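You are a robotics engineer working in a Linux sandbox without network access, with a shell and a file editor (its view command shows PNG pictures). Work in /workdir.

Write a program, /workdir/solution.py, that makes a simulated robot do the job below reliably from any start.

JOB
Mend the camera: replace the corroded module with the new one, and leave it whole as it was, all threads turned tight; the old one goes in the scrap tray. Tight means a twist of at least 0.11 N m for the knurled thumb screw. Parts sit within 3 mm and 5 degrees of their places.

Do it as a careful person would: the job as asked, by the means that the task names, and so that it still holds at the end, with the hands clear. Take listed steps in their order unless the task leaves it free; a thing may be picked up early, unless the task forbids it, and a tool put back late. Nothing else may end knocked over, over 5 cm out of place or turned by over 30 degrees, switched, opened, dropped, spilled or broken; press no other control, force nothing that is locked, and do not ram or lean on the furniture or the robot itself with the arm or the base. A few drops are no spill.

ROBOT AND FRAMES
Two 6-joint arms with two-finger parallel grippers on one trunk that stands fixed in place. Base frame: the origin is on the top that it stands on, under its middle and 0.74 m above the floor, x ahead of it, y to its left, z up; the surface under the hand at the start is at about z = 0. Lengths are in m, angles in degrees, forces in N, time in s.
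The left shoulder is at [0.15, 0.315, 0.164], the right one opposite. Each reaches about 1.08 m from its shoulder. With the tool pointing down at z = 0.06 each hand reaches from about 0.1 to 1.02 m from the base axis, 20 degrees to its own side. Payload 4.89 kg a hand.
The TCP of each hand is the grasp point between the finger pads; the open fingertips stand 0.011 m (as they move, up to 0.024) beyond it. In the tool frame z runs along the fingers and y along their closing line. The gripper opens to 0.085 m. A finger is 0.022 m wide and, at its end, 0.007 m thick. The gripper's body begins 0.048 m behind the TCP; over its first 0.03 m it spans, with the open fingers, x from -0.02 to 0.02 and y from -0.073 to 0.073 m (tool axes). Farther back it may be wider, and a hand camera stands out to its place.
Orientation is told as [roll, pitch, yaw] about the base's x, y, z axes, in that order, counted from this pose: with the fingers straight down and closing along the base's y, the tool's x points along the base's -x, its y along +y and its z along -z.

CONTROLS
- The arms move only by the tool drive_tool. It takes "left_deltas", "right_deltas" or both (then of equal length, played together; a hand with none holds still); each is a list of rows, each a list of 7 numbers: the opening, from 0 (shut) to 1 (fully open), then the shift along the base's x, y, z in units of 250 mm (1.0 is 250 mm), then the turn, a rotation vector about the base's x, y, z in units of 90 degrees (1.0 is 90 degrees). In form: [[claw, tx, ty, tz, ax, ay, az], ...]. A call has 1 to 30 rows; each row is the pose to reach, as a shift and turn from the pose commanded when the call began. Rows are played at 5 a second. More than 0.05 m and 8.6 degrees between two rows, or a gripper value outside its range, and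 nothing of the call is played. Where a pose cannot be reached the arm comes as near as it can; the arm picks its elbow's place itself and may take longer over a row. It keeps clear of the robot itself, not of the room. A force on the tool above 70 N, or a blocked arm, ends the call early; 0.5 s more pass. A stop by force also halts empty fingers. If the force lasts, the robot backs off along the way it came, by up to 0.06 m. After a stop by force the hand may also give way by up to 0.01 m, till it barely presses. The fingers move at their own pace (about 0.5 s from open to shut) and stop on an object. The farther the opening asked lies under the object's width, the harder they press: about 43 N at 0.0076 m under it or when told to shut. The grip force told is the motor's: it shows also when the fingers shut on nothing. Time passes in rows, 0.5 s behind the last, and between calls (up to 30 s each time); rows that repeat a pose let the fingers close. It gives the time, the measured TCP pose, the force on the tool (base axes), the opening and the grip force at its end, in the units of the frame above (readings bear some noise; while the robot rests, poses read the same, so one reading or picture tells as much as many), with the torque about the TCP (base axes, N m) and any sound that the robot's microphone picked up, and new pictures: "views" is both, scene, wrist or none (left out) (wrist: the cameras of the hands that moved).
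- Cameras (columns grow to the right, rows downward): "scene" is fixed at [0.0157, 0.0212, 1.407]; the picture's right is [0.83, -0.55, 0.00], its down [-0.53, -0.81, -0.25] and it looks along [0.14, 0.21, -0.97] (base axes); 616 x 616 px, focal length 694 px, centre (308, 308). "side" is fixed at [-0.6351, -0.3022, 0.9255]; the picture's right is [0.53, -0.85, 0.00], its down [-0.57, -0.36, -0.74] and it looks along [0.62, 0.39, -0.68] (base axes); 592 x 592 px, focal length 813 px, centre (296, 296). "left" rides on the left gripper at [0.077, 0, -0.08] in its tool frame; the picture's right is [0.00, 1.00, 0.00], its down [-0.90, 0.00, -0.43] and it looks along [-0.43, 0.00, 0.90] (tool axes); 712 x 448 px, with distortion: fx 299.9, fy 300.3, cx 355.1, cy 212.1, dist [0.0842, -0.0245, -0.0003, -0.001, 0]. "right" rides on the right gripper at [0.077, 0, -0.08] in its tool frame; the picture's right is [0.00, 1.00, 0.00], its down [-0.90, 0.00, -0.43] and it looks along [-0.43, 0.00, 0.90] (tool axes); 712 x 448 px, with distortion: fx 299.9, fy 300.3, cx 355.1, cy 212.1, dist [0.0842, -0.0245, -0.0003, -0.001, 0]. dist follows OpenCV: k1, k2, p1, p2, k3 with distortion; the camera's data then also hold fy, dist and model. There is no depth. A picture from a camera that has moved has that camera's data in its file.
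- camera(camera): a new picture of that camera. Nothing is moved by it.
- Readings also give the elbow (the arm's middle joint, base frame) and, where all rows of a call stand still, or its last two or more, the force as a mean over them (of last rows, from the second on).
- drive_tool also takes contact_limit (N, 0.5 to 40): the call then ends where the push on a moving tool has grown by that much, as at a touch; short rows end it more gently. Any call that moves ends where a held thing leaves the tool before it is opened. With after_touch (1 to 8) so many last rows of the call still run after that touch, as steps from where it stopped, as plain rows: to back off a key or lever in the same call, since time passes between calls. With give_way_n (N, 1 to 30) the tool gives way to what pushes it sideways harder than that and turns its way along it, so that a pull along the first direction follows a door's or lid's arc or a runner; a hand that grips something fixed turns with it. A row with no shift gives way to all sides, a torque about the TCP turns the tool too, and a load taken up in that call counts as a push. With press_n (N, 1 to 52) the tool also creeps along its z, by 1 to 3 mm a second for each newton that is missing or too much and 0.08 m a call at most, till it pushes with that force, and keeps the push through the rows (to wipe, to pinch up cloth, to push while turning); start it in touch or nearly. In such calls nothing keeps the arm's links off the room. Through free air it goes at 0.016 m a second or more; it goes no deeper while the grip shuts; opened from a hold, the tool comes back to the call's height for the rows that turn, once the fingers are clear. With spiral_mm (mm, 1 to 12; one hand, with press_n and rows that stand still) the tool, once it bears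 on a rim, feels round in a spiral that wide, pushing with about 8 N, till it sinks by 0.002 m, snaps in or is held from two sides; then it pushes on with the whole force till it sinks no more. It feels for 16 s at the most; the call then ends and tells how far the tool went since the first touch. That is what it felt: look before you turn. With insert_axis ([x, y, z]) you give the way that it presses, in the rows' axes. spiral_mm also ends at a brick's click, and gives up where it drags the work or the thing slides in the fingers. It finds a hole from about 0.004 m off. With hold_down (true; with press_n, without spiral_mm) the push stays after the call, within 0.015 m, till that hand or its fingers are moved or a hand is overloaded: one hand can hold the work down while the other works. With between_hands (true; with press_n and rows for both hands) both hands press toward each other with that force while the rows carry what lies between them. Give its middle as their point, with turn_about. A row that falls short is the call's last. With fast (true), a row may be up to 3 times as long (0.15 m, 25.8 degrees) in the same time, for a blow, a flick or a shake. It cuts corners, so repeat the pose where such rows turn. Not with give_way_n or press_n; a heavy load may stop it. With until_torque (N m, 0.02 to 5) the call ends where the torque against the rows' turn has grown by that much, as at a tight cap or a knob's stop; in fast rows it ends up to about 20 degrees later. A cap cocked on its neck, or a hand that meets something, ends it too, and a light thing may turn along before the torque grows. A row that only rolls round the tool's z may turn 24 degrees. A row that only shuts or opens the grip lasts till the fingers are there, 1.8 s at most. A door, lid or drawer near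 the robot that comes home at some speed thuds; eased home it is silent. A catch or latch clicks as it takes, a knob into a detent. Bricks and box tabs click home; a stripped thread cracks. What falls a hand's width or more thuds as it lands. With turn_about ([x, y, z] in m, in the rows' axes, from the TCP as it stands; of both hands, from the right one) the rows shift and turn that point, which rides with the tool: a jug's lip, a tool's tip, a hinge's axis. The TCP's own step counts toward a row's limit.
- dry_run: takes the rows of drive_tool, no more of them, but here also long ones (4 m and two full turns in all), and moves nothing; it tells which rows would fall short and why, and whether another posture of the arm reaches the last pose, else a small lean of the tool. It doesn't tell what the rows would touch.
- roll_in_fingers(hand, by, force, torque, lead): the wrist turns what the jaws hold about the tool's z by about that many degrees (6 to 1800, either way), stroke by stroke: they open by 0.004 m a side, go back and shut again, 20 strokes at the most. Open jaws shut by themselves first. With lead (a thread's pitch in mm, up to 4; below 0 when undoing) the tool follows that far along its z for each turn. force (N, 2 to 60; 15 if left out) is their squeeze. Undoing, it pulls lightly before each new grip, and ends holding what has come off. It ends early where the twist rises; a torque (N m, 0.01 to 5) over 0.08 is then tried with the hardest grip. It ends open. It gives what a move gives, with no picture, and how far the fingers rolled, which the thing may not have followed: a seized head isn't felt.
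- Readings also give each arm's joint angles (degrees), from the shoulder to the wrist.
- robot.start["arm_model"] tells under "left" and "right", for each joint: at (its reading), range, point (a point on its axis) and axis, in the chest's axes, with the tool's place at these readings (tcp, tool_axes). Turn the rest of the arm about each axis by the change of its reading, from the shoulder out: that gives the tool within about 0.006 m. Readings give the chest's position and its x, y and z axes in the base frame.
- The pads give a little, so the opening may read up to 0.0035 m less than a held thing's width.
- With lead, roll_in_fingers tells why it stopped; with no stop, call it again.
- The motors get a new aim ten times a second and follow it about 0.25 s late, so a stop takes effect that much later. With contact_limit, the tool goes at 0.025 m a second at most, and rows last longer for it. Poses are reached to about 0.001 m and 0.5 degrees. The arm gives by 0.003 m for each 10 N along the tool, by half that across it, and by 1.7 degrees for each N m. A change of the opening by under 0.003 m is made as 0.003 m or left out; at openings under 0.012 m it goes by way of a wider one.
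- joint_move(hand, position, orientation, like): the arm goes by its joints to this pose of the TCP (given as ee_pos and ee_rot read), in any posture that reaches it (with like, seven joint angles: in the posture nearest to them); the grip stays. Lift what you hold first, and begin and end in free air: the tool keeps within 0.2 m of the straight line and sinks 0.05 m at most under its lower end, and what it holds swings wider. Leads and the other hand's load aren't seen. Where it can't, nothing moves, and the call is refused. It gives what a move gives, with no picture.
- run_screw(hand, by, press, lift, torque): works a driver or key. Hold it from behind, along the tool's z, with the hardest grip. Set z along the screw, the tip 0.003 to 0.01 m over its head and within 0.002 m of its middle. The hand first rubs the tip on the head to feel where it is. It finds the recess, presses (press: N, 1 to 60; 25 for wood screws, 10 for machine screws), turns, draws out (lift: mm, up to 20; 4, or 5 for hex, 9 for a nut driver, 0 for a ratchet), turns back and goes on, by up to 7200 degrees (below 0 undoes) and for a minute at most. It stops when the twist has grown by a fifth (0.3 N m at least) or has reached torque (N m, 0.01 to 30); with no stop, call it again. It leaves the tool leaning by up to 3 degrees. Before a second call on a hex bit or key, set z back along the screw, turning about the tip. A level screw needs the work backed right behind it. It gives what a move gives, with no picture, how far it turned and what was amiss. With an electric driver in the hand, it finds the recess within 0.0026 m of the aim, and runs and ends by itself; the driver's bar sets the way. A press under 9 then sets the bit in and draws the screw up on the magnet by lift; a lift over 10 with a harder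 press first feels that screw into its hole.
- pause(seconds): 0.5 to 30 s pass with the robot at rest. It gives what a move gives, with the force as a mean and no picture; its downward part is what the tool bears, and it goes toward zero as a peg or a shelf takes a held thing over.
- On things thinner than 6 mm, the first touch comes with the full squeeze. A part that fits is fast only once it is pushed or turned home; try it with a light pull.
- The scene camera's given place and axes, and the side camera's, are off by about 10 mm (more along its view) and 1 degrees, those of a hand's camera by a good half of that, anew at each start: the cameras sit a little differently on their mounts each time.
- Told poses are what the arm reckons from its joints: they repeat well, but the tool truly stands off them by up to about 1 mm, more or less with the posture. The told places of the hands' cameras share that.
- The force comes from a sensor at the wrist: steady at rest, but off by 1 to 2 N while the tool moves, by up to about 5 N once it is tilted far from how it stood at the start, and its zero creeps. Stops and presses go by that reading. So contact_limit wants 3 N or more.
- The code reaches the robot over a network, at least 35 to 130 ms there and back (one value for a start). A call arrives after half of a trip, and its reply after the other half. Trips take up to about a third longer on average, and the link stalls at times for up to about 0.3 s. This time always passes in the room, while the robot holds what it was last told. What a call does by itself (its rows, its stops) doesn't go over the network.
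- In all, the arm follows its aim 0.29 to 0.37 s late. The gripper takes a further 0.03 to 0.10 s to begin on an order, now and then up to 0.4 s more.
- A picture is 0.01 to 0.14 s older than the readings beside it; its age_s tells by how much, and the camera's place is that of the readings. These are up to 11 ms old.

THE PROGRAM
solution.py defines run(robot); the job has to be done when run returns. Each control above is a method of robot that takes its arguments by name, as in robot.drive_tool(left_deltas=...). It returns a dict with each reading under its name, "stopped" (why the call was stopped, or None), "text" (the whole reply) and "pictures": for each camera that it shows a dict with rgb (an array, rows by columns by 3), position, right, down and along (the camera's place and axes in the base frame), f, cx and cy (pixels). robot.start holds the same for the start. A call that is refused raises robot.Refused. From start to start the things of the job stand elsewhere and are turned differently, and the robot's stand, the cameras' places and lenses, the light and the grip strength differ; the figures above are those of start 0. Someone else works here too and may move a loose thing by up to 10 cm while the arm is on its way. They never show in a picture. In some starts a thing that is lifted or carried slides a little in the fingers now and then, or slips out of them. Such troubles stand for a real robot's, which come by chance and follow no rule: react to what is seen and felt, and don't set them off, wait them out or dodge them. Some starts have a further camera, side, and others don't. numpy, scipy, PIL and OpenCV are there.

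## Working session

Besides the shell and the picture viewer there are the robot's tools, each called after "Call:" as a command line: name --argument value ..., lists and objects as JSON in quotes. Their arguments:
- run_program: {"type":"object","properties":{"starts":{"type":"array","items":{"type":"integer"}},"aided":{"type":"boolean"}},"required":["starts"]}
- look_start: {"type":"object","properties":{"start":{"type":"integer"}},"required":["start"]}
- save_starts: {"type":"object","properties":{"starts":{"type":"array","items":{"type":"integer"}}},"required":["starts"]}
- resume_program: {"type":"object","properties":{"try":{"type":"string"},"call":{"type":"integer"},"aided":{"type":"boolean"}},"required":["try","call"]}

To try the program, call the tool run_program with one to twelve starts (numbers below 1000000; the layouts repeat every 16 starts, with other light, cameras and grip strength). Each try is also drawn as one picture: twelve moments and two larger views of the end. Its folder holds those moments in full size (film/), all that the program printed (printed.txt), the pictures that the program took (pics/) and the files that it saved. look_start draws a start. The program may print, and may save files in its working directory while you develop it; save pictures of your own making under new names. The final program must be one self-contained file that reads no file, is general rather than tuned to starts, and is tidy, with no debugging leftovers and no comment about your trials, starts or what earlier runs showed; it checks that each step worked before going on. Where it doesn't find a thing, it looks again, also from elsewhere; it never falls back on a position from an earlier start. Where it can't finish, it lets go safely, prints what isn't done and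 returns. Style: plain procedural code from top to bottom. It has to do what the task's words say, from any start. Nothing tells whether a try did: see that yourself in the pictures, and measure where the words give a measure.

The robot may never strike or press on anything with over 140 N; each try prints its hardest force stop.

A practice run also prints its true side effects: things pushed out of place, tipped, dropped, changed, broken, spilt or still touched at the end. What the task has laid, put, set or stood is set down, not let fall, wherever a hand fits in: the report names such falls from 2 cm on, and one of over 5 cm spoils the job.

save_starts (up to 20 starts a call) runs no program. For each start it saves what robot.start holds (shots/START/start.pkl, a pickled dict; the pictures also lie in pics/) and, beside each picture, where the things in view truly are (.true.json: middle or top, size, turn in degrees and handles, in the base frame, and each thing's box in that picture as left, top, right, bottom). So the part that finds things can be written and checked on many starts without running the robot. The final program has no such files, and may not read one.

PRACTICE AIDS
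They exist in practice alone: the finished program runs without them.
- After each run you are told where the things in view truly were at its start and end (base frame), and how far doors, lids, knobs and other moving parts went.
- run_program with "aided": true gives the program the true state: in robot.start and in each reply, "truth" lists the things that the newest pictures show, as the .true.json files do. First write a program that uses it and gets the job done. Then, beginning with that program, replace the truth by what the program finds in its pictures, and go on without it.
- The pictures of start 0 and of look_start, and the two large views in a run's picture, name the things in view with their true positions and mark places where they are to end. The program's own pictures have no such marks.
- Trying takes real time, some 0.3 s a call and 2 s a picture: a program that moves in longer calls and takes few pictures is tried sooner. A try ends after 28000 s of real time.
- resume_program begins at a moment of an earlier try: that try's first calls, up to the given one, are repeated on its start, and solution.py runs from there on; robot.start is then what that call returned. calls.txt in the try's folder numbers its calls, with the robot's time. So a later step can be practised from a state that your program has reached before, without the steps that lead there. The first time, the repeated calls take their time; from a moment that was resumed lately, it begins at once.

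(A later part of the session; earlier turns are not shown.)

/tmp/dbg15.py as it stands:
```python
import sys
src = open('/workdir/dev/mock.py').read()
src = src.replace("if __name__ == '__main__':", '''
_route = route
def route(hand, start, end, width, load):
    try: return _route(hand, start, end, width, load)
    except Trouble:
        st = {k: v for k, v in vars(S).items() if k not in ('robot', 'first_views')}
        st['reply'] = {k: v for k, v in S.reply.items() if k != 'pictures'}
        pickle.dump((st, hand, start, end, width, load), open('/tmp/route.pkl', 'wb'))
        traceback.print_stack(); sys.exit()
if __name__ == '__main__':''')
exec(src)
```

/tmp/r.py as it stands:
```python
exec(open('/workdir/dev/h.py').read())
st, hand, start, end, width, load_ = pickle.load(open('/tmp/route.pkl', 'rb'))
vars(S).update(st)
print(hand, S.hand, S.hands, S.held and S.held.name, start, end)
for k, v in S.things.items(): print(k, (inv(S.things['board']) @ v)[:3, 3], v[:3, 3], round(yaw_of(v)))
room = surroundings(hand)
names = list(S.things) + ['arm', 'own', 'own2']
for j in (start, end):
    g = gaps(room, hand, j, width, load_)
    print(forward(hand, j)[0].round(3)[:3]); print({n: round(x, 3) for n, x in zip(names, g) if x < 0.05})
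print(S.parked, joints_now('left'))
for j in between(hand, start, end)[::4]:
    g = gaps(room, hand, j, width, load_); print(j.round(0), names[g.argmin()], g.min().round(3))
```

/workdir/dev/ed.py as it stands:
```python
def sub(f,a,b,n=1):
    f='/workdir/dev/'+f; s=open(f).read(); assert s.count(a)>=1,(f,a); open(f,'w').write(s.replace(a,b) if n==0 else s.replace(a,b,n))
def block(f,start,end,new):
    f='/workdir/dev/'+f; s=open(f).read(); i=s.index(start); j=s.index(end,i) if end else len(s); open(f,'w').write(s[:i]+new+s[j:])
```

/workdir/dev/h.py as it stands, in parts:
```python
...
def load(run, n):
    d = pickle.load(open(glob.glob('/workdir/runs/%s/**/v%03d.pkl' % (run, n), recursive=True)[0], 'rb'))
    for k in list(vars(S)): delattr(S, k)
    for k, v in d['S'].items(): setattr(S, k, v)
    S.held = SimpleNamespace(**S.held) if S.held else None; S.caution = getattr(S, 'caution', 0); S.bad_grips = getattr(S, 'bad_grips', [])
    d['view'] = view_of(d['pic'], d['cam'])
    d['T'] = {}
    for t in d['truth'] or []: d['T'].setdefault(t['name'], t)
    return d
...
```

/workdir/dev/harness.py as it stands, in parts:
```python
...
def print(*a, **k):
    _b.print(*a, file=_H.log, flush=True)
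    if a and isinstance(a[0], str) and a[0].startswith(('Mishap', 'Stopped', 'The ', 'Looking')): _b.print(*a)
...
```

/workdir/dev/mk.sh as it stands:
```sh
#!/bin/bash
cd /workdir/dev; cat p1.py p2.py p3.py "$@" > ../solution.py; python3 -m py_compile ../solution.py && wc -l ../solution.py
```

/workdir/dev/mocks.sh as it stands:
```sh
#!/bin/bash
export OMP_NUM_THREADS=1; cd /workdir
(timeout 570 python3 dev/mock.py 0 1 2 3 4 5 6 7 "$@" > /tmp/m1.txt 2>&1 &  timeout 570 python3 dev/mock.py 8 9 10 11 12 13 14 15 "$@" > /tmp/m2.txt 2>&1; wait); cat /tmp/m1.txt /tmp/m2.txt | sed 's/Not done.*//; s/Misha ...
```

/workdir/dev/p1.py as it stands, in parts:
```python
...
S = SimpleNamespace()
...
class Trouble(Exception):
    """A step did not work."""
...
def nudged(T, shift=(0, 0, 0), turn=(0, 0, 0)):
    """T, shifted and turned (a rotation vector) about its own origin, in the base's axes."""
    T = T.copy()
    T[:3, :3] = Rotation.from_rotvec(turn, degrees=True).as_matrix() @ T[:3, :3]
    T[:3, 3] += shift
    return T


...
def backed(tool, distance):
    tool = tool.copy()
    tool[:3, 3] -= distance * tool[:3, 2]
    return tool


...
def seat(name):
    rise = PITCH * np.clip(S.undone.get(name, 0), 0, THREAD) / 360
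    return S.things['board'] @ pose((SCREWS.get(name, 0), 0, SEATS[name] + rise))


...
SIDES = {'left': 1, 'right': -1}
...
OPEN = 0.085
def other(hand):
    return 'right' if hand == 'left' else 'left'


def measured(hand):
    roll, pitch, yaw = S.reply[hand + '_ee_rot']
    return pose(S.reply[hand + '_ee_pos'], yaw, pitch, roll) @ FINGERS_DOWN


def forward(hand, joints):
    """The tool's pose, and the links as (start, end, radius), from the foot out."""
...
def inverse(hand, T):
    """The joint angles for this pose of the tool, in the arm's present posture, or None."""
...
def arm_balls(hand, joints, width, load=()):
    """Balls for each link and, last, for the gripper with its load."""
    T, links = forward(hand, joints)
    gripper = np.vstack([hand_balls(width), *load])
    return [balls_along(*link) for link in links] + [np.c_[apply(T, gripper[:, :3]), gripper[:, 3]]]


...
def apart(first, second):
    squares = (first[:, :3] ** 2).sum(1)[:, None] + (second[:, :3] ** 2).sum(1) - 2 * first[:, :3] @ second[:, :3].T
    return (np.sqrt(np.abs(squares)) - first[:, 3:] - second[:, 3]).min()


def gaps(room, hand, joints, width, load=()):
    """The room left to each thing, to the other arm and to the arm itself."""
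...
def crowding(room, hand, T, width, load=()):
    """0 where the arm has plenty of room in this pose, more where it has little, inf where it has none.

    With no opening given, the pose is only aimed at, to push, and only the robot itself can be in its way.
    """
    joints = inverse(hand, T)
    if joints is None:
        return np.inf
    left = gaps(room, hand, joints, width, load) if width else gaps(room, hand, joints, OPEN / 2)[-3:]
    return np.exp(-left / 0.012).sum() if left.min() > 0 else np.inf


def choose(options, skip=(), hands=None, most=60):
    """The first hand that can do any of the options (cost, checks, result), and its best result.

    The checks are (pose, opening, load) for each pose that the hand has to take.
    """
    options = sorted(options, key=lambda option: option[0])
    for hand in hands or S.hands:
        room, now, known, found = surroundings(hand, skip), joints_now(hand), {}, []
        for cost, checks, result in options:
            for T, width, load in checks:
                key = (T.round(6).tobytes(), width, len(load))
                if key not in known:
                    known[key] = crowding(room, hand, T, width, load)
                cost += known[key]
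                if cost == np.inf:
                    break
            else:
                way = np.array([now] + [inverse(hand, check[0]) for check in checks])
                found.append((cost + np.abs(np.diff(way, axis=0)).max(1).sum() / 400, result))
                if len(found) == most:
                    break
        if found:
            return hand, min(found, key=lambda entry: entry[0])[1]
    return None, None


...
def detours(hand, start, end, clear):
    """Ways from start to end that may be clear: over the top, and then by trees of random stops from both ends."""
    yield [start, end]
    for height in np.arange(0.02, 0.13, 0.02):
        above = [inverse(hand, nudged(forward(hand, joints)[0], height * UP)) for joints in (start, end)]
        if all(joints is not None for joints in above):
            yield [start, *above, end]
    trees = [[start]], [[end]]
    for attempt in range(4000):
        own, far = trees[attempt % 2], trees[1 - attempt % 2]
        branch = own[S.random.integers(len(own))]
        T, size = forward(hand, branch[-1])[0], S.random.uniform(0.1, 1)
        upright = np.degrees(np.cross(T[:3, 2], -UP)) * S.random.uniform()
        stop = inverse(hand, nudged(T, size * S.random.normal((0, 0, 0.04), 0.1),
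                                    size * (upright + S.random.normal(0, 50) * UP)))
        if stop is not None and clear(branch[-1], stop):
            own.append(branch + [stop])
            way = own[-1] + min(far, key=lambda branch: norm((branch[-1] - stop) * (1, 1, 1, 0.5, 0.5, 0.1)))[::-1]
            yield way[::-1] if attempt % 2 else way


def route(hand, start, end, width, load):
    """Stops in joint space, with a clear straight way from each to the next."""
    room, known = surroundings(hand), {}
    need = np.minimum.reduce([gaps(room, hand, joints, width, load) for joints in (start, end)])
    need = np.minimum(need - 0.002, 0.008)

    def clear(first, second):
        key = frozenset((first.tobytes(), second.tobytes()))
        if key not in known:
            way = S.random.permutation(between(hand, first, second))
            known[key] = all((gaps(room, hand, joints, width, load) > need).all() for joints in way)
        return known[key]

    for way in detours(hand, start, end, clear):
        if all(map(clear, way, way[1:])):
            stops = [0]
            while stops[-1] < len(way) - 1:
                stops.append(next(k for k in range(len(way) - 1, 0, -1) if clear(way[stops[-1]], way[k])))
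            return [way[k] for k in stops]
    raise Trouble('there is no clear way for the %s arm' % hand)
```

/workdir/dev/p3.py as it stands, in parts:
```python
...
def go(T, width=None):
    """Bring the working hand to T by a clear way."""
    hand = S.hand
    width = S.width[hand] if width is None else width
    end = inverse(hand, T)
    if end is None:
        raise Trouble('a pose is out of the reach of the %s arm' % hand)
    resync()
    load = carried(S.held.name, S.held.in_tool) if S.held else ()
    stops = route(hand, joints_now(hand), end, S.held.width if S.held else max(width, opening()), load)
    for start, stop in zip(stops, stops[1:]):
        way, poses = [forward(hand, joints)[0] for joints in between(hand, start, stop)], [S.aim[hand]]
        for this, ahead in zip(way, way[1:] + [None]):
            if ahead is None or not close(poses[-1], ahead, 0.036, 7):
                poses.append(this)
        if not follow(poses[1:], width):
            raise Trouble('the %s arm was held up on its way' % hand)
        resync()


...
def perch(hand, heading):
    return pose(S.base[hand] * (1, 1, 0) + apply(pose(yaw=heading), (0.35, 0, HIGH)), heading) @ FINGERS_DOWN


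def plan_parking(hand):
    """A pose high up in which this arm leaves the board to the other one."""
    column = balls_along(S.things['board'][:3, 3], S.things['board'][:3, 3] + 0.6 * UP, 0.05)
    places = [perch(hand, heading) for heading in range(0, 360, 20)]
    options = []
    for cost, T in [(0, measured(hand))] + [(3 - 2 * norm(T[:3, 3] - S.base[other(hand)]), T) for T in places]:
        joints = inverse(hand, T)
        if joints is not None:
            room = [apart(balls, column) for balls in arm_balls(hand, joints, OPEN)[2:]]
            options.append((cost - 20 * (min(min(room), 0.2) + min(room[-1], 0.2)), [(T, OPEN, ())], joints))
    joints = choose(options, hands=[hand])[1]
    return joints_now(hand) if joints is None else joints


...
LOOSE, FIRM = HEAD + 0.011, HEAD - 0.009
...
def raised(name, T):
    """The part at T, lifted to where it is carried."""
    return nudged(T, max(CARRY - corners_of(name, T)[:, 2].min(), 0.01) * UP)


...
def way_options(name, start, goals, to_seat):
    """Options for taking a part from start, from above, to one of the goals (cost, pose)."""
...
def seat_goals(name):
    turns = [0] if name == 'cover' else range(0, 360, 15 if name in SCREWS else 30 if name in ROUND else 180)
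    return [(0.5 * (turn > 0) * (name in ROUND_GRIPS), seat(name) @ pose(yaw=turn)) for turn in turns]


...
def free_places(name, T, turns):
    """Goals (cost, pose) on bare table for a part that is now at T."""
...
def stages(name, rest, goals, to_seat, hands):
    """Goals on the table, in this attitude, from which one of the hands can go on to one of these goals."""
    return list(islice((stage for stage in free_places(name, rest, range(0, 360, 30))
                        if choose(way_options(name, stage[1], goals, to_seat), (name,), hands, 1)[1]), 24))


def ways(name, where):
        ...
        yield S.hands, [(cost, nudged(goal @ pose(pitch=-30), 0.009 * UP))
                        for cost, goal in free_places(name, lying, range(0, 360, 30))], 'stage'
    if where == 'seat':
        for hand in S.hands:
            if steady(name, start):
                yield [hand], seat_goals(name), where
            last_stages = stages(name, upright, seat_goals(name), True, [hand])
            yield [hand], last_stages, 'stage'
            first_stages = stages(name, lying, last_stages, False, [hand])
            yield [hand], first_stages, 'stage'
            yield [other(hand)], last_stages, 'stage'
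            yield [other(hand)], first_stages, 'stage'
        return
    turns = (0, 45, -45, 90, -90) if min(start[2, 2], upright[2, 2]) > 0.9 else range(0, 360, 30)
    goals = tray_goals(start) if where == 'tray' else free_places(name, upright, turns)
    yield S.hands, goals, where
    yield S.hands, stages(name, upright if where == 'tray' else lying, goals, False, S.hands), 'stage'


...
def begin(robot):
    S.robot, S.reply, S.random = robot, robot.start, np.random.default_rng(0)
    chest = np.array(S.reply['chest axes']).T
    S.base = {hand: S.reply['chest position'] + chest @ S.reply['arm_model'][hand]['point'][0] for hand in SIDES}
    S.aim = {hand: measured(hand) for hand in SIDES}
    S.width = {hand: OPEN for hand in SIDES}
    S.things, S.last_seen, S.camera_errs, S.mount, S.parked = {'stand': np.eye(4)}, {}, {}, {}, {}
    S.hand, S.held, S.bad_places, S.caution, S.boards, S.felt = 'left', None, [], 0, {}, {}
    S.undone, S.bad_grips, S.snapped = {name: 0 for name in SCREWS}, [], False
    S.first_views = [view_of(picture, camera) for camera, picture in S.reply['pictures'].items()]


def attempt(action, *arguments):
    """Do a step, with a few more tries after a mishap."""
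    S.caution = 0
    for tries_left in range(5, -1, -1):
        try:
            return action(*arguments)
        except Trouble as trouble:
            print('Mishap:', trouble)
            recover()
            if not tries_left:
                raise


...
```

```bash
cd /workdir && cat > /tmp/e.py <<'EOF'
exec(open('/workdir/dev/ed.py').read())
sub('p1.py', '''"""Ways from start to end that may be clear: over the top, and then by trees of random stops from both ends."""''',
 '''"""Ways from start to end that may be clear: over the top, back as the arm came, then by trees of random stops."""''')
sub('p1.py', """    trees = [[start]], [[end]]
""", """    trees = [[start]], [[end]]
    for stop in S.trail[hand][:-13:-1]:
        if clear(trees[0][-1][-1], stop):
            trees[0].append(trees[0][-1] + [stop])
            yield trees[0][-1] + [end]
""")
sub('p3.py', """    for start, stop in zip(stops, stops[1:]):
        way, poses""", """    S.trail[hand] += stops
    for start, stop in zip(stops, stops[1:]):
        way, poses""")
sub('p3.py', "    S.width = {hand: OPEN for hand in SIDES}\n", "    S.width, S.trail = {hand: OPEN for hand in SIDES}, {hand: [] for hand in SIDES}\n")
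EOF
python3 /tmp/e.py; grep -n "choose(" dev/p*.py | cut -c1-170; for s in 15 13; do OMP_NUM_THREADS=1 python3 dev/mock.py $s | sed 's/np.float64//g' | cut -c1-260 & done; wait
```

```text
dev/p1.py:315:def choose(options, skip=(), hands=None, most=60):
dev/p3.py:123:    joints = choose(options, hands=[hand])[1]
dev/p3.py:160:    hand, T = choose(options, ('cover', 'shroud', 'tray'), [S.hand] + [other(S.hand)] * (yaw is None), 30)
dev/p3.py:466:    _, entry = choose([(0, [(backed(T, 0.055), LOOSE, ())], k) for k, T in enumerate(run)], hands=[hand])
dev/p3.py:708:                        if choose(way_options(name, stage[1], goals, to_seat), (name,), hands, 1)[1]), 24))
dev/p3.py:746:        hand, found = choose(way_options(name, S.things[name], goals, target == 'seat'), (name,), hands)
dev/p3.py:813:    _, goal = choose([(cost, [(goal @ grip, held.width + 0.008, ()), (raised(held.name, goal) @ grip, held.width, load)],
13 OK t=887 calls=460 looks=59 cpu=27 lef:l45 rig:l55 new:l60 new:l7 new:l7 lef:l45 rig:l55 {'hit board': (283, (-0.007))} Mishap: the new module does not go into its place
15 FAIL t=603 calls=285 looks=35 cpu=188 lef:r45 rig:r45 new:l60 new:l60 new:r7  Mishap: there is no clear way for the right arm Mishap: there is no clear way for the right arm Mishap: there is no clear way for the right arm Mishap: there is no clear way for t
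```

```bash
cd /workdir && OMP_NUM_THREADS=1 python3 /tmp/dbg15.py 15 -v 2>&1 | grep -v '^    FIT' | tail -8 | cut -c1-200; cat >> /tmp/r.py <<'EOF'
print('trail')
for a in S.trail[hand][-9:]:
    g = gaps(room, hand, a, width, load_); print(a.round(0), forward(hand, a)[0][:3, 3], names[g.argmin()], g.min().round(3))
EOF
python3 /tmp/r.py
```

```text
Done: take off the ring
    [mock] gripped old module
    HOLD old module False err [-0.005 -0.052  0.   ] [-0.    -0.     0.022] -> [-0.005 -0.052  0.   ] [-0.    -0.     0.022]
    [mock] released old module [ 0.13  -0.174  0.025]
Done: scrap the old module
    [mock] gripped new module
    HOLD new module False err [-0.025 -0.052 -0.237] [-0.169  0.079  0.   ] -> [-0.025 -0.052 -0.237] [-0.169  0.079  0.   ]
    [mock] released new module [0.317 0.177 0.021]
right right ['right', 'left'] None [-162.511  -21.744   98.004   76.26    90.     -22.511] [ 94.994  27.313  92.345 113.595  86.494  29.929]
stand [0.15  0.032 0.   ] [0. 0. 0.] 0
table [0. 0. 0.] [ 0.032 -0.15   0.   ] 90
wall [0. 0. 0.] [ 0.032 -0.15   0.   ] 90
board [0. 0. 0.] [ 0.032 -0.15   0.   ] 90
holders [0. 0. 0.] [ 0.032 -0.15   0.   ] 90
leaflet [0.131 0.34  0.   ] [-0.308 -0.02   0.   ] 105
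tray [ 0.13  -0.174  0.   ] [ 0.206 -0.02   0.   ] 63
left thumb screw [-0.023 -0.123  0.008] [ 0.155 -0.173  0.008] 90
right thumb screw [-0.023 -0.183  0.008] [ 0.215 -0.173  0.008] -90
cover [ 0.297 -0.143  0.   ] [0.175 0.147 0.   ] 0
shroud [-0.043  0.137  0.   ] [-0.105 -0.193  0.   ] 135
ring [0.017 0.157 0.   ] [-0.125 -0.133  0.   ] 45
old module [ 0.13  -0.174  0.025] [ 0.206 -0.02   0.025] 60
new module [0.317 0.177 0.021] [-0.145  0.167  0.021] 155
[[ 0.766  0.643  0.    -0.208]
 [ 0.643 -0.766  0.    -0.645]
 [ 0.     0.    -1.     0.41 ]]
{'stand': np.float64(0.027)}
[[-0.421 -0.905 -0.052 -0.142]
 [-0.899  0.425 -0.11   0.174]
 [ 0.122 -0.    -0.993  0.097]]
{'stand': np.float64(0.02), 'arm': np.float64(0.007)}
{'left': array([33.509, 13.768, 65.185, 78.953, 90.   , 33.509]), 'right': array([-162.511,  -21.743,   97.999,   76.255,   90.   ,  -22.511])} [33.509 13.768 65.188 78.956 90.    33.509]
[-163.  -22.   98.   76.   90.  -23.] stand 0.027
[-151.  -20.   98.   78.   90.  -20.] stand 0.027
[-139.  -17.   97.   80.   90.  -18.] stand 0.027
[-127.  -15.   97.   81.   90.  -15.] stand 0.027
[-116.  -13.   97.   83.   89.  -13.] stand 0.027
[-104.  -11.   97.   85.   89.  -11.] stand 0.027
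[-92.  -8.  96.  86.  89.  -8.] stand 0.027
[-81.  -6.  96.  88.  89.  -6.] stand 0.027
[-69.  -4.  96.  90.  89.  -3.] stand 0.027
[-57.  -2.  96.  92.  89.  -1.] stand 0.027
[-45.   1.  95.  93.  88.   1.] stand 0.027
[-34.   3.  95.  95.  88.   4.] stand 0.027
[-22.   5.  95.  97.  88.   6.] stand 0.027
[-10.   7.  95.  98.  88.   8.] stand 0.027
[  1.   9.  94. 100.  88.  11.] stand 0.027
[ 13.  12.  94. 102.  88.  13.] arm 0.004
[ 25.  14.  94. 103.  87.  16.] arm -0.088
[ 36.  16.  94. 105.  87.  18.] arm -0.075
[ 48.  18.  93. 107.  87.  20.] arm -0.019
[ 60.  21.  93. 109.  87.  23.] arm 0.026
[ 72.  23.  93. 110.  87.  25.] arm -0.016
[ 83.  25.  93. 112.  87.  28.] arm -0.068
[ 95.  27.  92. 114.  86.  30.] arm 0.007
trail
[ 52.  -6. 123. 116.  90. 172.] [ 0.206 -0.02   0.17 ] stand 0.027
[ 66. -31. 146. 115.  90. 156.] [ 0.032 -0.15   0.121] stand 0.027
[ 66. -31. 146. 115.  90. 156.] [ 0.032 -0.15   0.119] stand 0.027
[ 52.  -2. 128. 126.  90. 172.] [ 0.206 -0.02   0.119] stand 0.027
[ 52.  -0. 129. 129.  90. 172.] [ 0.206 -0.02   0.1  ] stand 0.027
[ 73.   7. 109. 110.  71.  72.] [-0.005  0.101  0.175] stand 0.014
[ 73.   7. 109. 110.  71.  72.] [-0.005  0.101  0.174] stand 0.014
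[ 52.  -0. 129. 129.  90. 172.] [ 0.206 -0.02   0.1  ] stand 0.027
[-163.  -22.   98.   76.   90.  -23.] [-0.208 -0.645  0.41 ] stand 0.027
```

```bash
cd /workdir && cat > /tmp/e.py <<'EOF'
exec(open('/workdir/dev/ed.py').read())
sub('p1.py', '''"""The first hand that can do any of the options (cost, checks, result), and its best result.''',
 '''"""The first hand that can do any of the options (cost, checks, result), its best result and what that costs.''')
sub('p1.py', """            return hand, min(found, key=lambda entry: entry[0])[1]
    return None, None
""", """            cost, result = min(found, key=lambda entry: entry[0])
            return hand, result, cost
    return None, None, np.inf
""")
sub('p1.py', """    joints = inverse(hand, T)
    if joints is None:
        return np.inf
    left =""", """    joints = inverse(hand, T)
    if joints is None or any(norm(T[:3, 3] - place) < 0.08 for place in S.dead_ends[hand]):
        return np.inf
    left =""")
sub('p1.py', """    raise Trouble('there is no clear way for the %s arm' % hand)""",
"""    place = forward(hand, end)[0][:3, 3]
    if 'board' in S.things and norm((place - S.things['board'][:3, 3])[:2]) > 0.15:
        S.dead_ends[hand].append(place)
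    raise Trouble('there is no clear way for the %s arm' % hand)""")
sub('p3.py', "    hand, T = choose(options, ('cover'", "    hand, T, _ = choose(options, ('cover'")
sub('p3.py', "    _, entry = choose([(0, [(backed(T, 0.055), LOOSE, ())], k) for k, T in enumerate(run)], hands=[hand])",
  "    entry = choose([(0, [(backed(T, 0.055), LOOSE, ())], k) for k, T in enumerate(run)], hands=[hand])[1]")
sub('p3.py', "        hand, found = choose(way_options(name, S.things[name]", "        hand, found, _ = choose(way_options(name, S.things[name]")
sub('p3.py', """    _, goal = choose([(cost, [(goal @ grip, held.width + 0.008, ()), (raised(held.name, goal) @ grip, held.width, load)],
                       goal) for cost, goal in goals], hands=[S.hand])
""", """    options = [(cost, [(goal @ grip, held.width + 0.008, ()), (raised(held.name, goal) @ grip, held.width, load)], goal)
               for cost, goal in goals]
    goal = choose(options, hands=[S.hand])[1]
""")
sub('p3.py', """    return list(islice((stage for stage in free_places(name, rest, range(0, 360, 30))
                        if choose(way_options(name, stage[1], goals, to_seat), (name,), hands, 1)[1]), 24))
""", """    onward = ((cost + choose(way_options(name, stage, goals, to_seat), (name,), hands, 1)[2], stage)
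              for cost, stage in free_places(name, rest, range(0, 360, 30)))
    return list(islice((stage for stage in onward if stage[0] < np.inf), 24))
""")
sub('p3.py', """    places = [perch(hand, heading) for heading in range(0, 360, 20)]
    options = []
    for cost, T in [(0, measured(hand))] + [(3 - 2 * norm(T[:3, 3] - S.base[other(hand)]), T) for T in places]:
        joints = inverse(hand, T)
        if joints is not None:
            room = [apart(balls, column) for balls in arm_balls(hand, joints, OPEN)[2:]]
            options.append((cost - 20 * (min(min(room), 0.2) + min(room[-1], 0.2)), [(T, OPEN, ())], joints))
""", """    options = []
    for T in [measured(hand)] + [perch(hand, heading) for heading in range(0, 360, 20)]:
        joints = inverse(hand, T)
        if joints is not None:
            room = np.minimum([apart(balls, column) for balls in arm_balls(hand, joints, OPEN)[2:]], 0.2)
            cost = -20 * (room.min() + room[-1]) - 3 * min(norm(T[:3, 3] - S.base[other(hand)]), 1.1)
            options.append((cost, [(T, OPEN, ())], joints))
""")
sub('p3.py', "    S.caution = 0\n    for tries_left in range(5", "    S.caution, S.dead_ends = 0, {hand: [] for hand in SIDES}\n    for tries_left in range(7")
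sub('p3.py', """            first_stages = stages(name, lying, last_stages, False, [hand])
            yield [hand], first_stages, 'stage'
            yield [other(hand)], last_stages, 'stage'
""", """            first_stages = stages(name, lying, last_stages, False, [hand])
            yield [hand], first_stages, 'stage'
            beside_board = nudged(upright, (seat(name) - start)[:3, 3])
            yield [other(hand)], last_stages + stages(name, beside_board, seat_goals(name), True, [hand]), 'stage'
""")
EOF
python3 /tmp/e.py; sed -i "s/S.bad_grips = getattr(S, 'bad_grips', \[\])/S.bad_grips = getattr(S, 'bad_grips', []); S.dead_ends = getattr(S, 'dead_ends', {'left': [], 'right': []})\n    if 'holder' in S.things: S.things['holders'] = S.things.pop('holder'); S.things.pop('cradle', None)/" dev/h.py; for s in 15 13; do OMP_NUM_THREADS=1 python3 dev/mock.py $s | sed 's/np.float64//g' | cut -c1-260 & done; wait
```

```text
13 OK t=805 calls=405 looks=55 cpu=21 lef:l45 rig:l55 new:l55 new:l7 lef:l45 rig:l55 {'hit board': (227, (-0.007))}
15 OK t=940 calls=487 looks=54 cpu=28 lef:r45 rig:r45 new:r45 lef:r45 rig:r45 {'hit board': (269, (-0.007))}
```

```bash
cd /workdir && time W=230 dev/mocks.sh; for f in 1 2 3; do cp dev/p$f.py bak/p${f}_037.py; done; dev/mk.sh harness.py
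```

```text
0 OK t=813 calls=419 looks=54 cpu=21 lef:l45 rig:l45 old:l45 new:l65 new:l7 lef:l45 rig:l45 {'hit board': (226, (-0.007))}
1 OK t=799 calls=408 looks=55 cpu=23 lef:r45 rig:r45 new:r90 new:r45 new:r7 lef:r45 rig:r45 {'hit board': (229, (-0.007))}
2 OK t=1040 calls=507 looks=72 cpu=37 lef:l45 rig:l45 rin:l45 new:l55 new:l7 rin:r20 lef:l55 lef:l45 rig:l45 {'hit board': (265, (-0.007))}
3 OK t=830 calls=418 looks=58 cpu=27 lef:r45 rig:r45 new:r90e new:r45 new:r7 lef:r55 rig:r45 {'hit board': (230, (-0.007))}
4 OK t=807 calls=407 looks=57 cpu=27 lef:r45 rig:r45 new:r60 new:r7 lef:r45 rig:r45 {'hit board': (213, (-0.007))}
5 OK t=789 calls=404 looks=51 cpu=24 lef:r45 rig:r45 new:r40 new:r7 lef:r45 rig:r45 {'hit board': (220, (-0.007))}
6 OK t=801 calls=417 looks=54 cpu=25 lef:r45 rig:r45 new:r45 new:r7 lef:r45 rig:r45 {'hit board': (225, (-0.007))}
7 OK t=819 calls=414 looks=58 cpu=28 lef:r45 rig:r45 new:r75 new:r45 new:r7 lef:r45 rig:r45 {'hit board': (230, (-0.007))}
8 OK t=775 calls=403 looks=54 cpu=21 lef:r45 rig:r45 new:r45 new:r7 lef:r45 rig:r45 {'hit board': (215, (-0.007))}
9 OK t=779 calls=394 looks=51 cpu=20 lef:r45 rig:r45 new:r45 new:r7 lef:r45 rig:r45 {'hit board': (214, (-0.007))}
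10 OK t=847 calls=438 looks=61 cpu=27 lef:r45 lef:r55 rig:r45 new:r90e new:r60 new:r7 lef:r45 rig:r45 {'force': 74, 'hit board': (252, (-0.007))} M:the right arm was held up on its way
11 OK t=794 calls=409 looks=55 cpu=27 lef:l45 rig:l45 new:l90 new:l45 new:l7 lef:l45 rig:l55 {'hit board': (231, (-0.007))}
12 OK t=754 calls=390 looks=51 cpu=22 lef:l45 rig:l45 new:l60 new:l7 lef:l45 rig:l45 {'hit board': (211, (-0.007))}
13 OK t=805 calls=405 looks=55 cpu=27 lef:l45 rig:l55 new:l55 new:l7 lef:l45 rig:l55 {'hit board': (227, (-0.007))}
14 OK t=819 calls=416 looks=54 cpu=26 lef:r45 rig:r45 rig:r45 new:r60 new:r7 lef:r45 rig:r45 {'force': 117, 'hit board': (233, (-0.007))} M:the right arm was held up on its way
15 OK t=940 calls=487 looks=54 cpu=35 lef:r45 rig:r45 new:r45 lef:r45 rig:r45 {'hit board': (269, (-0.007))}
1879 ../solution.py
real	3m37.168s
user	6m59.369s
sys	0m1.788s
```

Call:
run_program --starts '[71,72,73,74,75,76,77,78,79,80,81,82]' --aided true

```text
start 71: the program ran to its end; ended at 989 s after 457 calls; force stops 0; side effects: none; picture: runs/037_start71/film.png
truly, at the start (base frame, m): infrared lamp ring middle [0.225, -0.27, 0.053], turned -45.0 degrees; lens shroud middle [0.225, -0.27, 0.046], turned -45.0 degrees; dome cover middle [0.225, -0.27, 0.062], turned -45.0 degrees; new module middle [0.175, -0.393, 0.015], turned -48.0 degrees; knurled thumb screw middle [0.181, -0.226, 0.043], turned -45.0 degrees; knurled thumb screw middle [0.269, -0.314, 0.043], turned -45.0 degrees; corroded module middle [0.225, -0.27, 0.045], turned -45.0 degrees; scrap top [0.449, -0.314, 0.004], turned -51.0 degrees; leaflet middle [0.518, -0.085, 0.133], turned -48.0 degrees; scrap tray middle [0.449, -0.314, 0.013], turned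 -51.0 degrees
truly, at the end (base frame, m): infrared lamp ring middle [0.225, -0.27, 0.053], turned -39.0 degrees; lens shroud middle [0.225, -0.27, 0.046], turned -41.0 degrees; dome cover middle [0.225, -0.27, 0.062], turned -45.0 degrees; new module middle [0.225, -0.27, 0.045], turned -45.0 degrees; knurled thumb screw middle [0.181, -0.226, 0.043], turned 112.0 degrees; knurled thumb screw middle [0.269, -0.314, 0.043], turned 95.0 degrees; corroded module middle [0.45, -0.314, 0.025], turned -15.0 degrees; scrap top [0.45, -0.314, 0.004], turned -51.0 degrees; scrap tray middle [0.45, -0.314, 0.013], turned -51.0 degrees; leaflet middle [0.518, -0.085, 0.133], turned -48.0 degrees
Mishap: the cover slipped out of the fingers
The right thumb screw is tightened to 0.18 N m.
The left thumb screw is tightened to 0.19 N m.
The camera is mended.

start 72: the program ran to its end; ended at 510 s after 225 calls; force stops 0; side effects: none; picture: runs/037_start72/film.png
truly, at the start (base frame, m): infrared lamp ring middle [0.19, -0.235, 0.053], turned -45.0 degrees; lens shroud middle [0.19, -0.235, 0.046], turned -45.0 degrees; dome cover middle [0.19, -0.235, 0.062], turned -45.0 degrees; new module middle [0.162, -0.467, 0.015], turned 56.0 degrees; knurled thumb screw middle [0.146, -0.191, 0.043], turned -45.0 degrees; knurled thumb screw middle [0.233, -0.279, 0.043], turned -45.0 degrees; corroded module middle [0.19, -0.235, 0.045], turned -45.0 degrees; scrap top [0.464, -0.325, 0.004], turned -44.0 degrees; leaflet middle [0.449, 0.015, 0.133], turned -61.0 degrees; scrap tray middle [0.464, -0.325, 0.013], turned -44.0 degrees
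truly, at the end (base frame, m): infrared lamp ring middle [0.341, -0.233, 0.005], turned -90.0 degrees; lens shroud middle [0.362, -0.153, 0.018], turned 0.0 degrees; dome cover middle [0.242, -0.033, 0.028], turned -45.0 degrees; new module middle [0.163, -0.466, 0.015], turned 73.0 degrees; knurled thumb screw middle [0.222, -0.112, 0.008], turned -75.0 degrees; knurled thumb screw middle [0.301, -0.133, 0.008], turned 45.0 degrees; corroded module middle [0.463, -0.324, 0.025], turned -75.0 degrees; scrap top [0.464, -0.325, 0.004], turned -44.0 degrees; scrap tray middle [0.464, -0.325, 0.013], turned -44.0 degrees; leaflet middle [0.449, 0.015, 0.133], turned -61.0 degrees
Mishap: the new module is stuck
Mishap: there is no room to move the new module
Mishap: there is no room to move the new module
Mishap: there is no room to move the new module
Mishap: there is no room to move the new module
Mishap: there is no room to move the new module
Mishap: there is no room to move the new module
Mishap: there is no room to move the new module
Stopped: there is no room to move the new module. Not done: fit the new module; fit the ring; fit the shroud; fit the cover; fit the left thumb screw; fit the right thumb screw; tighten the right thumb screw; tighten the left thumb screw.

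start 73: the program ran to its end; ended at 981 s after 481 calls; force stops 0; side effects: none; picture: runs/037_start73/film.png
truly, at the start (base frame, m): infrared lamp ring middle [0.225, -0.27, 0.053], turned -45.0 degrees; lens shroud middle [0.225, -0.27, 0.046], turned -45.0 degrees; dome cover middle [0.225, -0.27, 0.062], turned -45.0 degrees; new module middle [0.331, -0.218, 0.015], turned -75.0 degrees; knurled thumb screw middle [0.181, -0.226, 0.043], turned -45.0 degrees; knurled thumb screw middle [0.269, -0.314, 0.043], turned -45.0 degrees; corroded module middle [0.225, -0.27, 0.045], turned -45.0 degrees; scrap top [0.462, -0.384, 0.004], turned 38.0 degrees; leaflet middle [0.398, -0.024, 0.133], turned -49.0 degrees; scrap tray middle [0.462, -0.384, 0.013], turned 38.0 degrees
truly, at the end (base frame, m): infrared lamp ring middle [0.225, -0.27, 0.053], turned -45.0 degrees; lens shroud middle [0.224, -0.27, 0.046], turned -45.0 degrees; dome cover middle [0.225, -0.27, 0.062], turned -45.0 degrees; new module middle [0.225, -0.27, 0.045], turned -45.0 degrees; knurled thumb screw middle [0.181, -0.226, 0.043], turned 56.0 degrees; knurled thumb screw middle [0.269, -0.314, 0.043], turned 87.0 degrees; corroded module middle [0.461, -0.385, 0.025], turned -45.0 degrees; scrap top [0.462, -0.384, 0.004], turned 38.0 degrees; leaflet middle [0.398, -0.024, 0.133], turned -49.0 degrees; scrap tray middle [0.462, -0.384, 0.013], turned 38.0 degrees
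The right thumb screw is tightened to 0.24 N m.
The left thumb screw is tightened to 0.19 N m.
The camera is mended.

start 74: the program ran to its end; ended at 972 s after 443 calls; force stops 0; side effects: none; picture: runs/037_start74/film.png
truly, at the start (base frame, m): infrared lamp ring middle [0.225, -0.27, 0.053], turned -45.0 degrees; lens shroud middle [0.225, -0.27, 0.046], turned -45.0 degrees; dome cover middle [0.225, -0.27, 0.062], turned -45.0 degrees; new module middle [0.233, -0.421, 0.015], turned 122.0 degrees; knurled thumb screw middle [0.181, -0.226, 0.043], turned -45.0 degrees; knurled thumb screw middle [0.269, -0.314, 0.043], turned -45.0 degrees; corroded module middle [0.225, -0.27, 0.045], turned -45.0 degrees; scrap top [0.445, -0.367, 0.004], turned -24.0 degrees; scrap tray middle [0.445, -0.367, 0.013], turned -24.0 degrees; leaflet middle [0.315, 0.007, 0.133], turned -54.0 degrees
truly, at the end (base frame, m): infrared lamp ring middle [0.225, -0.27, 0.053], turned -45.0 degrees; lens shroud middle [0.225, -0.27, 0.046], turned -44.0 degrees; dome cover middle [0.225, -0.27, 0.062], turned -45.0 degrees; new module middle [0.225, -0.27, 0.045], turned -45.0 degrees; knurled thumb screw middle [0.181, -0.226, 0.043], turned 69.0 degrees; knurled thumb screw middle [0.269, -0.314, 0.043], turned 94.0 degrees; corroded module middle [0.446, -0.368, 0.025], turned -45.0 degrees; scrap top [0.445, -0.367, 0.004], turned -24.0 degrees; leaflet middle [0.315, 0.007, 0.133], turned -54.0 degrees; scrap tray middle [0.445, -0.367, 0.013], turned -24.0 degrees
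The right thumb screw is tightened to 0.23 N m.
The left thumb screw is tightened to 0.19 N m.
The camera is mended.

start 75: the program ran to its end; ended at 995 s after 456 calls; force stops 0; side effects: none; picture: runs/037_start75/film.png
truly, at the start (base frame, m): infrared lamp ring middle [0.225, 0.27, 0.053], turned -135.0 degrees; lens shroud middle [0.225, 0.27, 0.046], turned -135.0 degrees; dome cover middle [0.225, 0.27, 0.062], turned -135.0 degrees; new module middle [0.102, 0.094, 0.015], turned 134.0 degrees; knurled thumb screw middle [0.269, 0.314, 0.043], turned -135.0 degrees; knurled thumb screw middle [0.181, 0.226, 0.043], turned -135.0 degrees; corroded module middle [0.225, 0.27, 0.045], turned -135.0 degrees; scrap top [0.182, -0.032, 0.004], turned -156.0 degrees; leaflet middle [0.524, 0.203, 0.133], turned -118.0 degrees; scrap tray middle [0.182, -0.032, 0.013], turned -156.0 degrees
truly, at the end (base frame, m): infrared lamp ring middle [0.225, 0.27, 0.053], turned -135.0 degrees; lens shroud middle [0.225, 0.271, 0.046], turned -135.0 degrees; dome cover middle [0.225, 0.271, 0.062], turned -135.0 degrees; new module middle [0.225, 0.27, 0.045], turned 45.0 degrees; knurled thumb screw middle [0.269, 0.314, 0.043], turned 55.0 degrees; knurled thumb screw middle [0.181, 0.226, 0.043], turned 3.0 degrees; corroded module middle [0.182, -0.032, 0.025], turned 135.0 degrees; scrap top [0.182, -0.032, 0.004], turned -156.0 degrees; leaflet middle [0.524, 0.203, 0.133], turned -118.0 degrees; scrap tray middle [0.182, -0.032, 0.013], turned -156.0 degrees
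The right thumb screw is tightened to 0.19 N m.
The left thumb screw is tightened to 0.20 N m.
The camera is mended.

start 76: the program ran to its end; ended at 911 s after 404 calls; force stops 0; side effects: none; picture: runs/037_start76/film.png
truly, at the start (base frame, m): infrared lamp ring middle [0.225, 0.27, 0.053], turned -135.0 degrees; lens shroud middle [0.225, 0.27, 0.046], turned -135.0 degrees; dome cover middle [0.225, 0.27, 0.062], turned -135.0 degrees; new module middle [0.224, 0.431, 0.015], turned 75.0 degrees; knurled thumb screw middle [0.269, 0.314, 0.043], turned -135.0 degrees; knurled thumb screw middle [0.181, 0.226, 0.043], turned -135.0 degrees; corroded module middle [0.225, 0.27, 0.045], turned -135.0 degrees; scrap top [0.142, 0.04, 0.004], turned -36.0 degrees; leaflet middle [0.536, 0.088, 0.133], turned -129.0 degrees; scrap tray middle [0.142, 0.04, 0.013], turned -36.0 degrees
truly, at the end (base frame, m): infrared lamp ring middle [0.225, 0.27, 0.053], turned -135.0 degrees; lens shroud middle [0.225, 0.27, 0.046], turned -135.0 degrees; dome cover middle [0.225, 0.271, 0.062], turned -135.0 degrees; new module middle [0.225, 0.27, 0.045], turned 45.0 degrees; knurled thumb screw middle [0.269, 0.314, 0.043], turned -4.0 degrees; knurled thumb screw middle [0.181, 0.226, 0.043], turned -15.0 degrees; corroded module middle [0.141, 0.041, 0.025], turned 165.0 degrees; scrap top [0.142, 0.04, 0.004], turned -36.0 degrees; scrap tray middle [0.142, 0.04, 0.013], turned -36.0 degrees; leaflet middle [0.536, 0.088, 0.133], turned -129.0 degrees
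The right thumb screw is tightened to 0.24 N m.
The left thumb screw is tightened to 0.23 N m.
The camera is mended.

start 77: the program ran to its end; ended at 642 s after 255 calls; force stops 0; side effects: none; picture: runs/037_start77/film.png
truly, at the start (base frame, m): infrared lamp ring middle [0.225, 0.27, 0.053], turned -135.0 degrees; lens shroud middle [0.225, 0.27, 0.046], turned -135.0 degrees; dome cover middle [0.225, 0.27, 0.062], turned -135.0 degrees; new module middle [0.026, 0.268, 0.015], turned -101.0 degrees; knurled thumb screw middle [0.269, 0.314, 0.043], turned -135.0 degrees; knurled thumb screw middle [0.181, 0.226, 0.043], turned -135.0 degrees; corroded module middle [0.225, 0.27, 0.045], turned -135.0 degrees; scrap top [0.128, 0.077, 0.004], turned -142.0 degrees; leaflet middle [0.439, 0.094, 0.133], turned -127.0 degrees; scrap tray middle [0.128, 0.077, 0.013], turned -142.0 degrees
truly, at the end (base frame, m): infrared lamp ring middle [0.269, 0.102, 0.005], turned -180.0 degrees; lens shroud middle [0.308, 0.502, 0.018], turned -45.0 degrees; dome cover middle [0.428, 0.382, 0.028], turned -135.0 degrees; new module middle [-0.02, 0.349, 0.015], turned -12.0 degrees; knurled thumb screw middle [0.388, 0.263, 0.008], turned 165.0 degrees; knurled thumb screw middle [0.35, 0.222, 0.008], turned -15.0 degrees; corroded module middle [0.129, 0.076, 0.025], turned 165.0 degrees; scrap top [0.129, 0.077, 0.004], turned -142.0 degrees; scrap tray middle [0.129, 0.077, 0.013], turned -142.0 degrees
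Mishap: the new module slipped out of the fingers
Mishap: there is no room to move the new module
Mishap: there is no room to move the new module
Mishap: there is no room to move the new module
Mishap: there is no room to move the new module
Mishap: there is no room to move the new module
Mishap: there is no room to move the new module
Mishap: there is no room to move the new module
Stopped: there is no room to move the new module. Not done: fit the new module; fit the ring; fit the shroud; fit the cover; fit the left thumb screw; fit the right thumb screw; tighten the right thumb screw; tighten the left thumb screw.

start 78: the program ran to its end; ended at 920 s after 435 calls; force stops 0; side effects: none; picture: runs/037_start78/film.png
truly, at the start (base frame, m): infrared lamp ring middle [0.19, -0.235, 0.053], turned -45.0 degrees; lens shroud middle [0.19, -0.235, 0.046], turned -45.0 degrees; dome cover middle [0.19, -0.235, 0.062], turned -45.0 degrees; new module middle [0.259, -0.35, 0.017], turned 115.0 degrees; knurled thumb screw middle [0.146, -0.191, 0.043], turned -45.0 degrees; knurled thumb screw middle [0.233, -0.279, 0.043], turned -45.0 degrees; corroded module middle [0.19, -0.235, 0.045], turned -45.0 degrees; scrap top [0.401, -0.342, 0.004], turned -44.0 degrees; leaflet middle [0.405, 0.018, 0.133], turned -51.0 degrees; scrap tray middle [0.401, -0.342, 0.013], turned -44.0 degrees
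truly, at the end (base frame, m): infrared lamp ring middle [0.19, -0.235, 0.053], turned -45.0 degrees; lens shroud middle [0.189, -0.235, 0.046], turned -45.0 degrees; dome cover middle [0.19, -0.235, 0.062], turned -45.0 degrees; new module middle [0.19, -0.235, 0.045], turned -45.0 degrees; knurled thumb screw middle [0.146, -0.191, 0.043], turned 65.0 degrees; knurled thumb screw middle [0.233, -0.279, 0.043], turned 75.0 degrees; corroded module middle [0.402, -0.341, 0.025], turned -105.0 degrees; scrap top [0.402, -0.342, 0.004], turned -44.0 degrees; scrap tray middle [0.402, -0.342, 0.013], turned -44.0 degrees; leaflet middle [0.405, 0.018, 0.133], turned -51.0 degrees
Mishap: there is no room to put down the ring as it is held
Mishap: there is no room to put down the ring as it is held
Mishap: there is no room to put down the ring as it is held
Mishap: there is no room to put down the ring as it is held
The right thumb screw is tightened to 0.23 N m.
The left thumb screw is tightened to 0.17 N m.
The camera is mended.

start 79: the program ran to its end; ended at 1089 s after 522 calls; force stops 0; side effects: none; picture: runs/037_start79/film.png
truly, at the start (base frame, m): infrared lamp ring middle [0.032, -0.15, 0.053], turned 90.0 degrees; lens shroud middle [0.032, -0.15, 0.046], turned 90.0 degrees; dome cover middle [0.032, -0.15, 0.062], turned 90.0 degrees; new module middle [-0.063, 0.101, 0.015], turned 125.0 degrees; knurled thumb screw middle [0.032, -0.212, 0.043], turned 90.0 degrees; knurled thumb screw middle [0.032, -0.088, 0.043], turned 90.0 degrees; corroded module middle [0.032, -0.15, 0.045], turned 90.0 degrees; scrap top [0.206, -0.02, 0.004], turned 63.0 degrees; scrap tray middle [0.206, -0.02, 0.013], turned 63.0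 degrees
truly, at the end (base frame, m): infrared lamp ring middle [0.032, -0.149, 0.053], turned 90.0 degrees; lens shroud middle [0.032, -0.15, 0.046], turned 90.0 degrees; dome cover middle [0.032, -0.15, 0.062], turned 90.0 degrees; new module middle [0.032, -0.15, 0.045], turned -90.0 degrees; knurled thumb screw middle [0.032, -0.212, 0.043], turned -170.0 degrees; knurled thumb screw middle [0.032, -0.088, 0.043], turned -78.0 degrees; corroded module middle [0.206, -0.019, 0.025], turned 60.0 degrees; scrap top [0.206, -0.02, 0.004], turned 63.0 degrees; scrap tray middle [0.206, -0.02, 0.013], turned 63.0 degrees; leaflet middle [-0.27, -0.061, 0.133], turned 101.0 degrees
The right thumb screw is tightened to 0.18 N m.
The left thumb screw is tightened to 0.21 N m.
The camera is mended.

start 80: the program ran to its end; ended at 942 s after 448 calls; force stops 0; side effects: none; picture: runs/037_start80/film.png
truly, at the start (base frame, m): infrared lamp ring middle [0.154, 0.199, 0.053], turned -135.0 degrees; lens shroud middle [0.154, 0.199, 0.046], turned -135.0 degrees; dome cover middle [0.154, 0.199, 0.062], turned -135.0 degrees; new module middle [0.107, 0.282, 0.015], turned -72.0 degrees; knurled thumb screw middle [0.198, 0.243, 0.043], turned -135.0 degrees; knurled thumb screw middle [0.11, 0.156, 0.043], turned -135.0 degrees; corroded module middle [0.154, 0.199, 0.045], turned -135.0 degrees; scrap top [0.06, -0.107, 0.004], turned -136.0 degrees; leaflet middle [0.41, -0.006, 0.133], turned -128.0 degrees
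truly, at the end (base frame, m): infrared lamp ring middle [0.154, 0.2, 0.053], turned -135.0 degrees; lens shroud middle [0.155, 0.2, 0.046], turned -134.0 degrees; dome cover middle [0.154, 0.199, 0.062], turned -135.0 degrees; new module middle [0.154, 0.199, 0.045], turned -135.0 degrees; knurled thumb screw middle [0.198, 0.243, 0.043], turned 2.0 degrees; knurled thumb screw middle [0.11, 0.156, 0.043], turned 4.0 degrees; corroded module middle [0.059, -0.108, 0.025], turned -75.0 degrees; scrap top [0.06, -0.107, 0.004], turned -136.0 degrees; leaflet middle [0.41, -0.006, 0.133], turned -128.0 degrees; scrap tray middle [0.06, -0.107, 0.013], turned -136.0 degrees
The right thumb screw is tightened to 0.24 N m.
The left thumb screw is tightened to 0.18 N m.
The camera is mended.

start 81: the program ran to its end; ended at 911 s after 412 calls; force stops 0; side effects: none; picture: runs/037_start81/film.png
truly, at the start (base frame, m): infrared lamp ring middle [0.225, -0.27, 0.053], turned -45.0 degrees; lens shroud middle [0.225, -0.27, 0.046], turned -45.0 degrees; dome cover middle [0.225, -0.27, 0.062], turned -45.0 degrees; new module middle [0.35, -0.369, 0.015], turned 146.0 degrees; knurled thumb screw middle [0.181, -0.226, 0.043], turned -45.0 degrees; knurled thumb screw middle [0.269, -0.314, 0.043], turned -45.0 degrees; corroded module middle [0.225, -0.27, 0.045], turned -45.0 degrees; scrap top [0.53, -0.409, 0.004], turned -83.0 degrees; leaflet middle [0.457, -0.058, 0.133], turned -44.0 degrees; scrap tray middle [0.53, -0.409, 0.013], turned -83.0 degrees
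truly, at the end (base frame, m): infrared lamp ring middle [0.225, -0.27, 0.053], turned -45.0 degrees; lens shroud middle [0.225, -0.27, 0.046], turned -45.0 degrees; dome cover middle [0.225, -0.27, 0.062], turned -45.0 degrees; new module middle [0.225, -0.27, 0.045], turned -45.0 degrees; knurled thumb screw middle [0.181, -0.226, 0.043], turned 69.0 degrees; knurled thumb screw middle [0.269, -0.314, 0.043], turned 97.0 degrees; corroded module middle [0.531, -0.409, 0.025], turned -15.0 degrees; scrap top [0.53, -0.409, 0.004], turned -83.0 degrees; leaflet middle [0.457, -0.058, 0.133], turned -44.0 degrees; scrap tray middle [0.53, -0.409, 0.013], turned -83.0 degrees
The right thumb screw is tightened to 0.19 N m.
The left thumb screw is tightened to 0.17 N m.
The camera is mended.

start 82: the program ran to its end; ended at 1048 s after 468 calls; force stops 0; side effects: none; picture: runs/037_start82/film.png
truly, at the start (base frame, m): infrared lamp ring middle [0.118, 0.2, 0.053], turned -90.0 degrees; lens shroud middle [0.118, 0.2, 0.046], turned -90.0 degrees; dome cover middle [0.118, 0.2, 0.062], turned -90.0 degrees; new module middle [-0.049, 0.156, 0.015], turned -163.0 degrees; knurled thumb screw middle [0.118, 0.262, 0.043], turned -90.0 degrees; knurled thumb screw middle [0.118, 0.138, 0.043], turned -90.0 degrees; corroded module middle [0.118, 0.2, 0.045], turned -90.0 degrees; scrap top [0.221, -0.018, 0.004], turned -16.0 degrees; leaflet middle [0.354, 0.314, 0.133], turned -70.0 degrees
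truly, at the end (base frame, m): infrared lamp ring middle [0.118, 0.199, 0.053], turned -90.0 degrees; lens shroud middle [0.118, 0.2, 0.046], turned -90.0 degrees; dome cover middle [0.118, 0.199, 0.062], turned -90.0 degrees; new module middle [0.118, 0.2, 0.045], turned -90.0 degrees; knurled thumb screw middle [0.118, 0.262, 0.043], turned 20.0 degrees; knurled thumb screw middle [0.118, 0.138, 0.043], turned 113.0 degrees; corroded module middle [0.222, -0.017, 0.025], turned -120.0 degrees; scrap top [0.221, -0.018, 0.004], turned -16.0 degrees; leaflet middle [0.354, 0.314, 0.133], turned -70.0 degrees; scrap tray middle [0.221, -0.018, 0.013], turned -16.0 degrees
The right thumb screw is tightened to 0.20 N m.
The left thumb screw is tightened to 0.19 N m.
The camera is mended.
```

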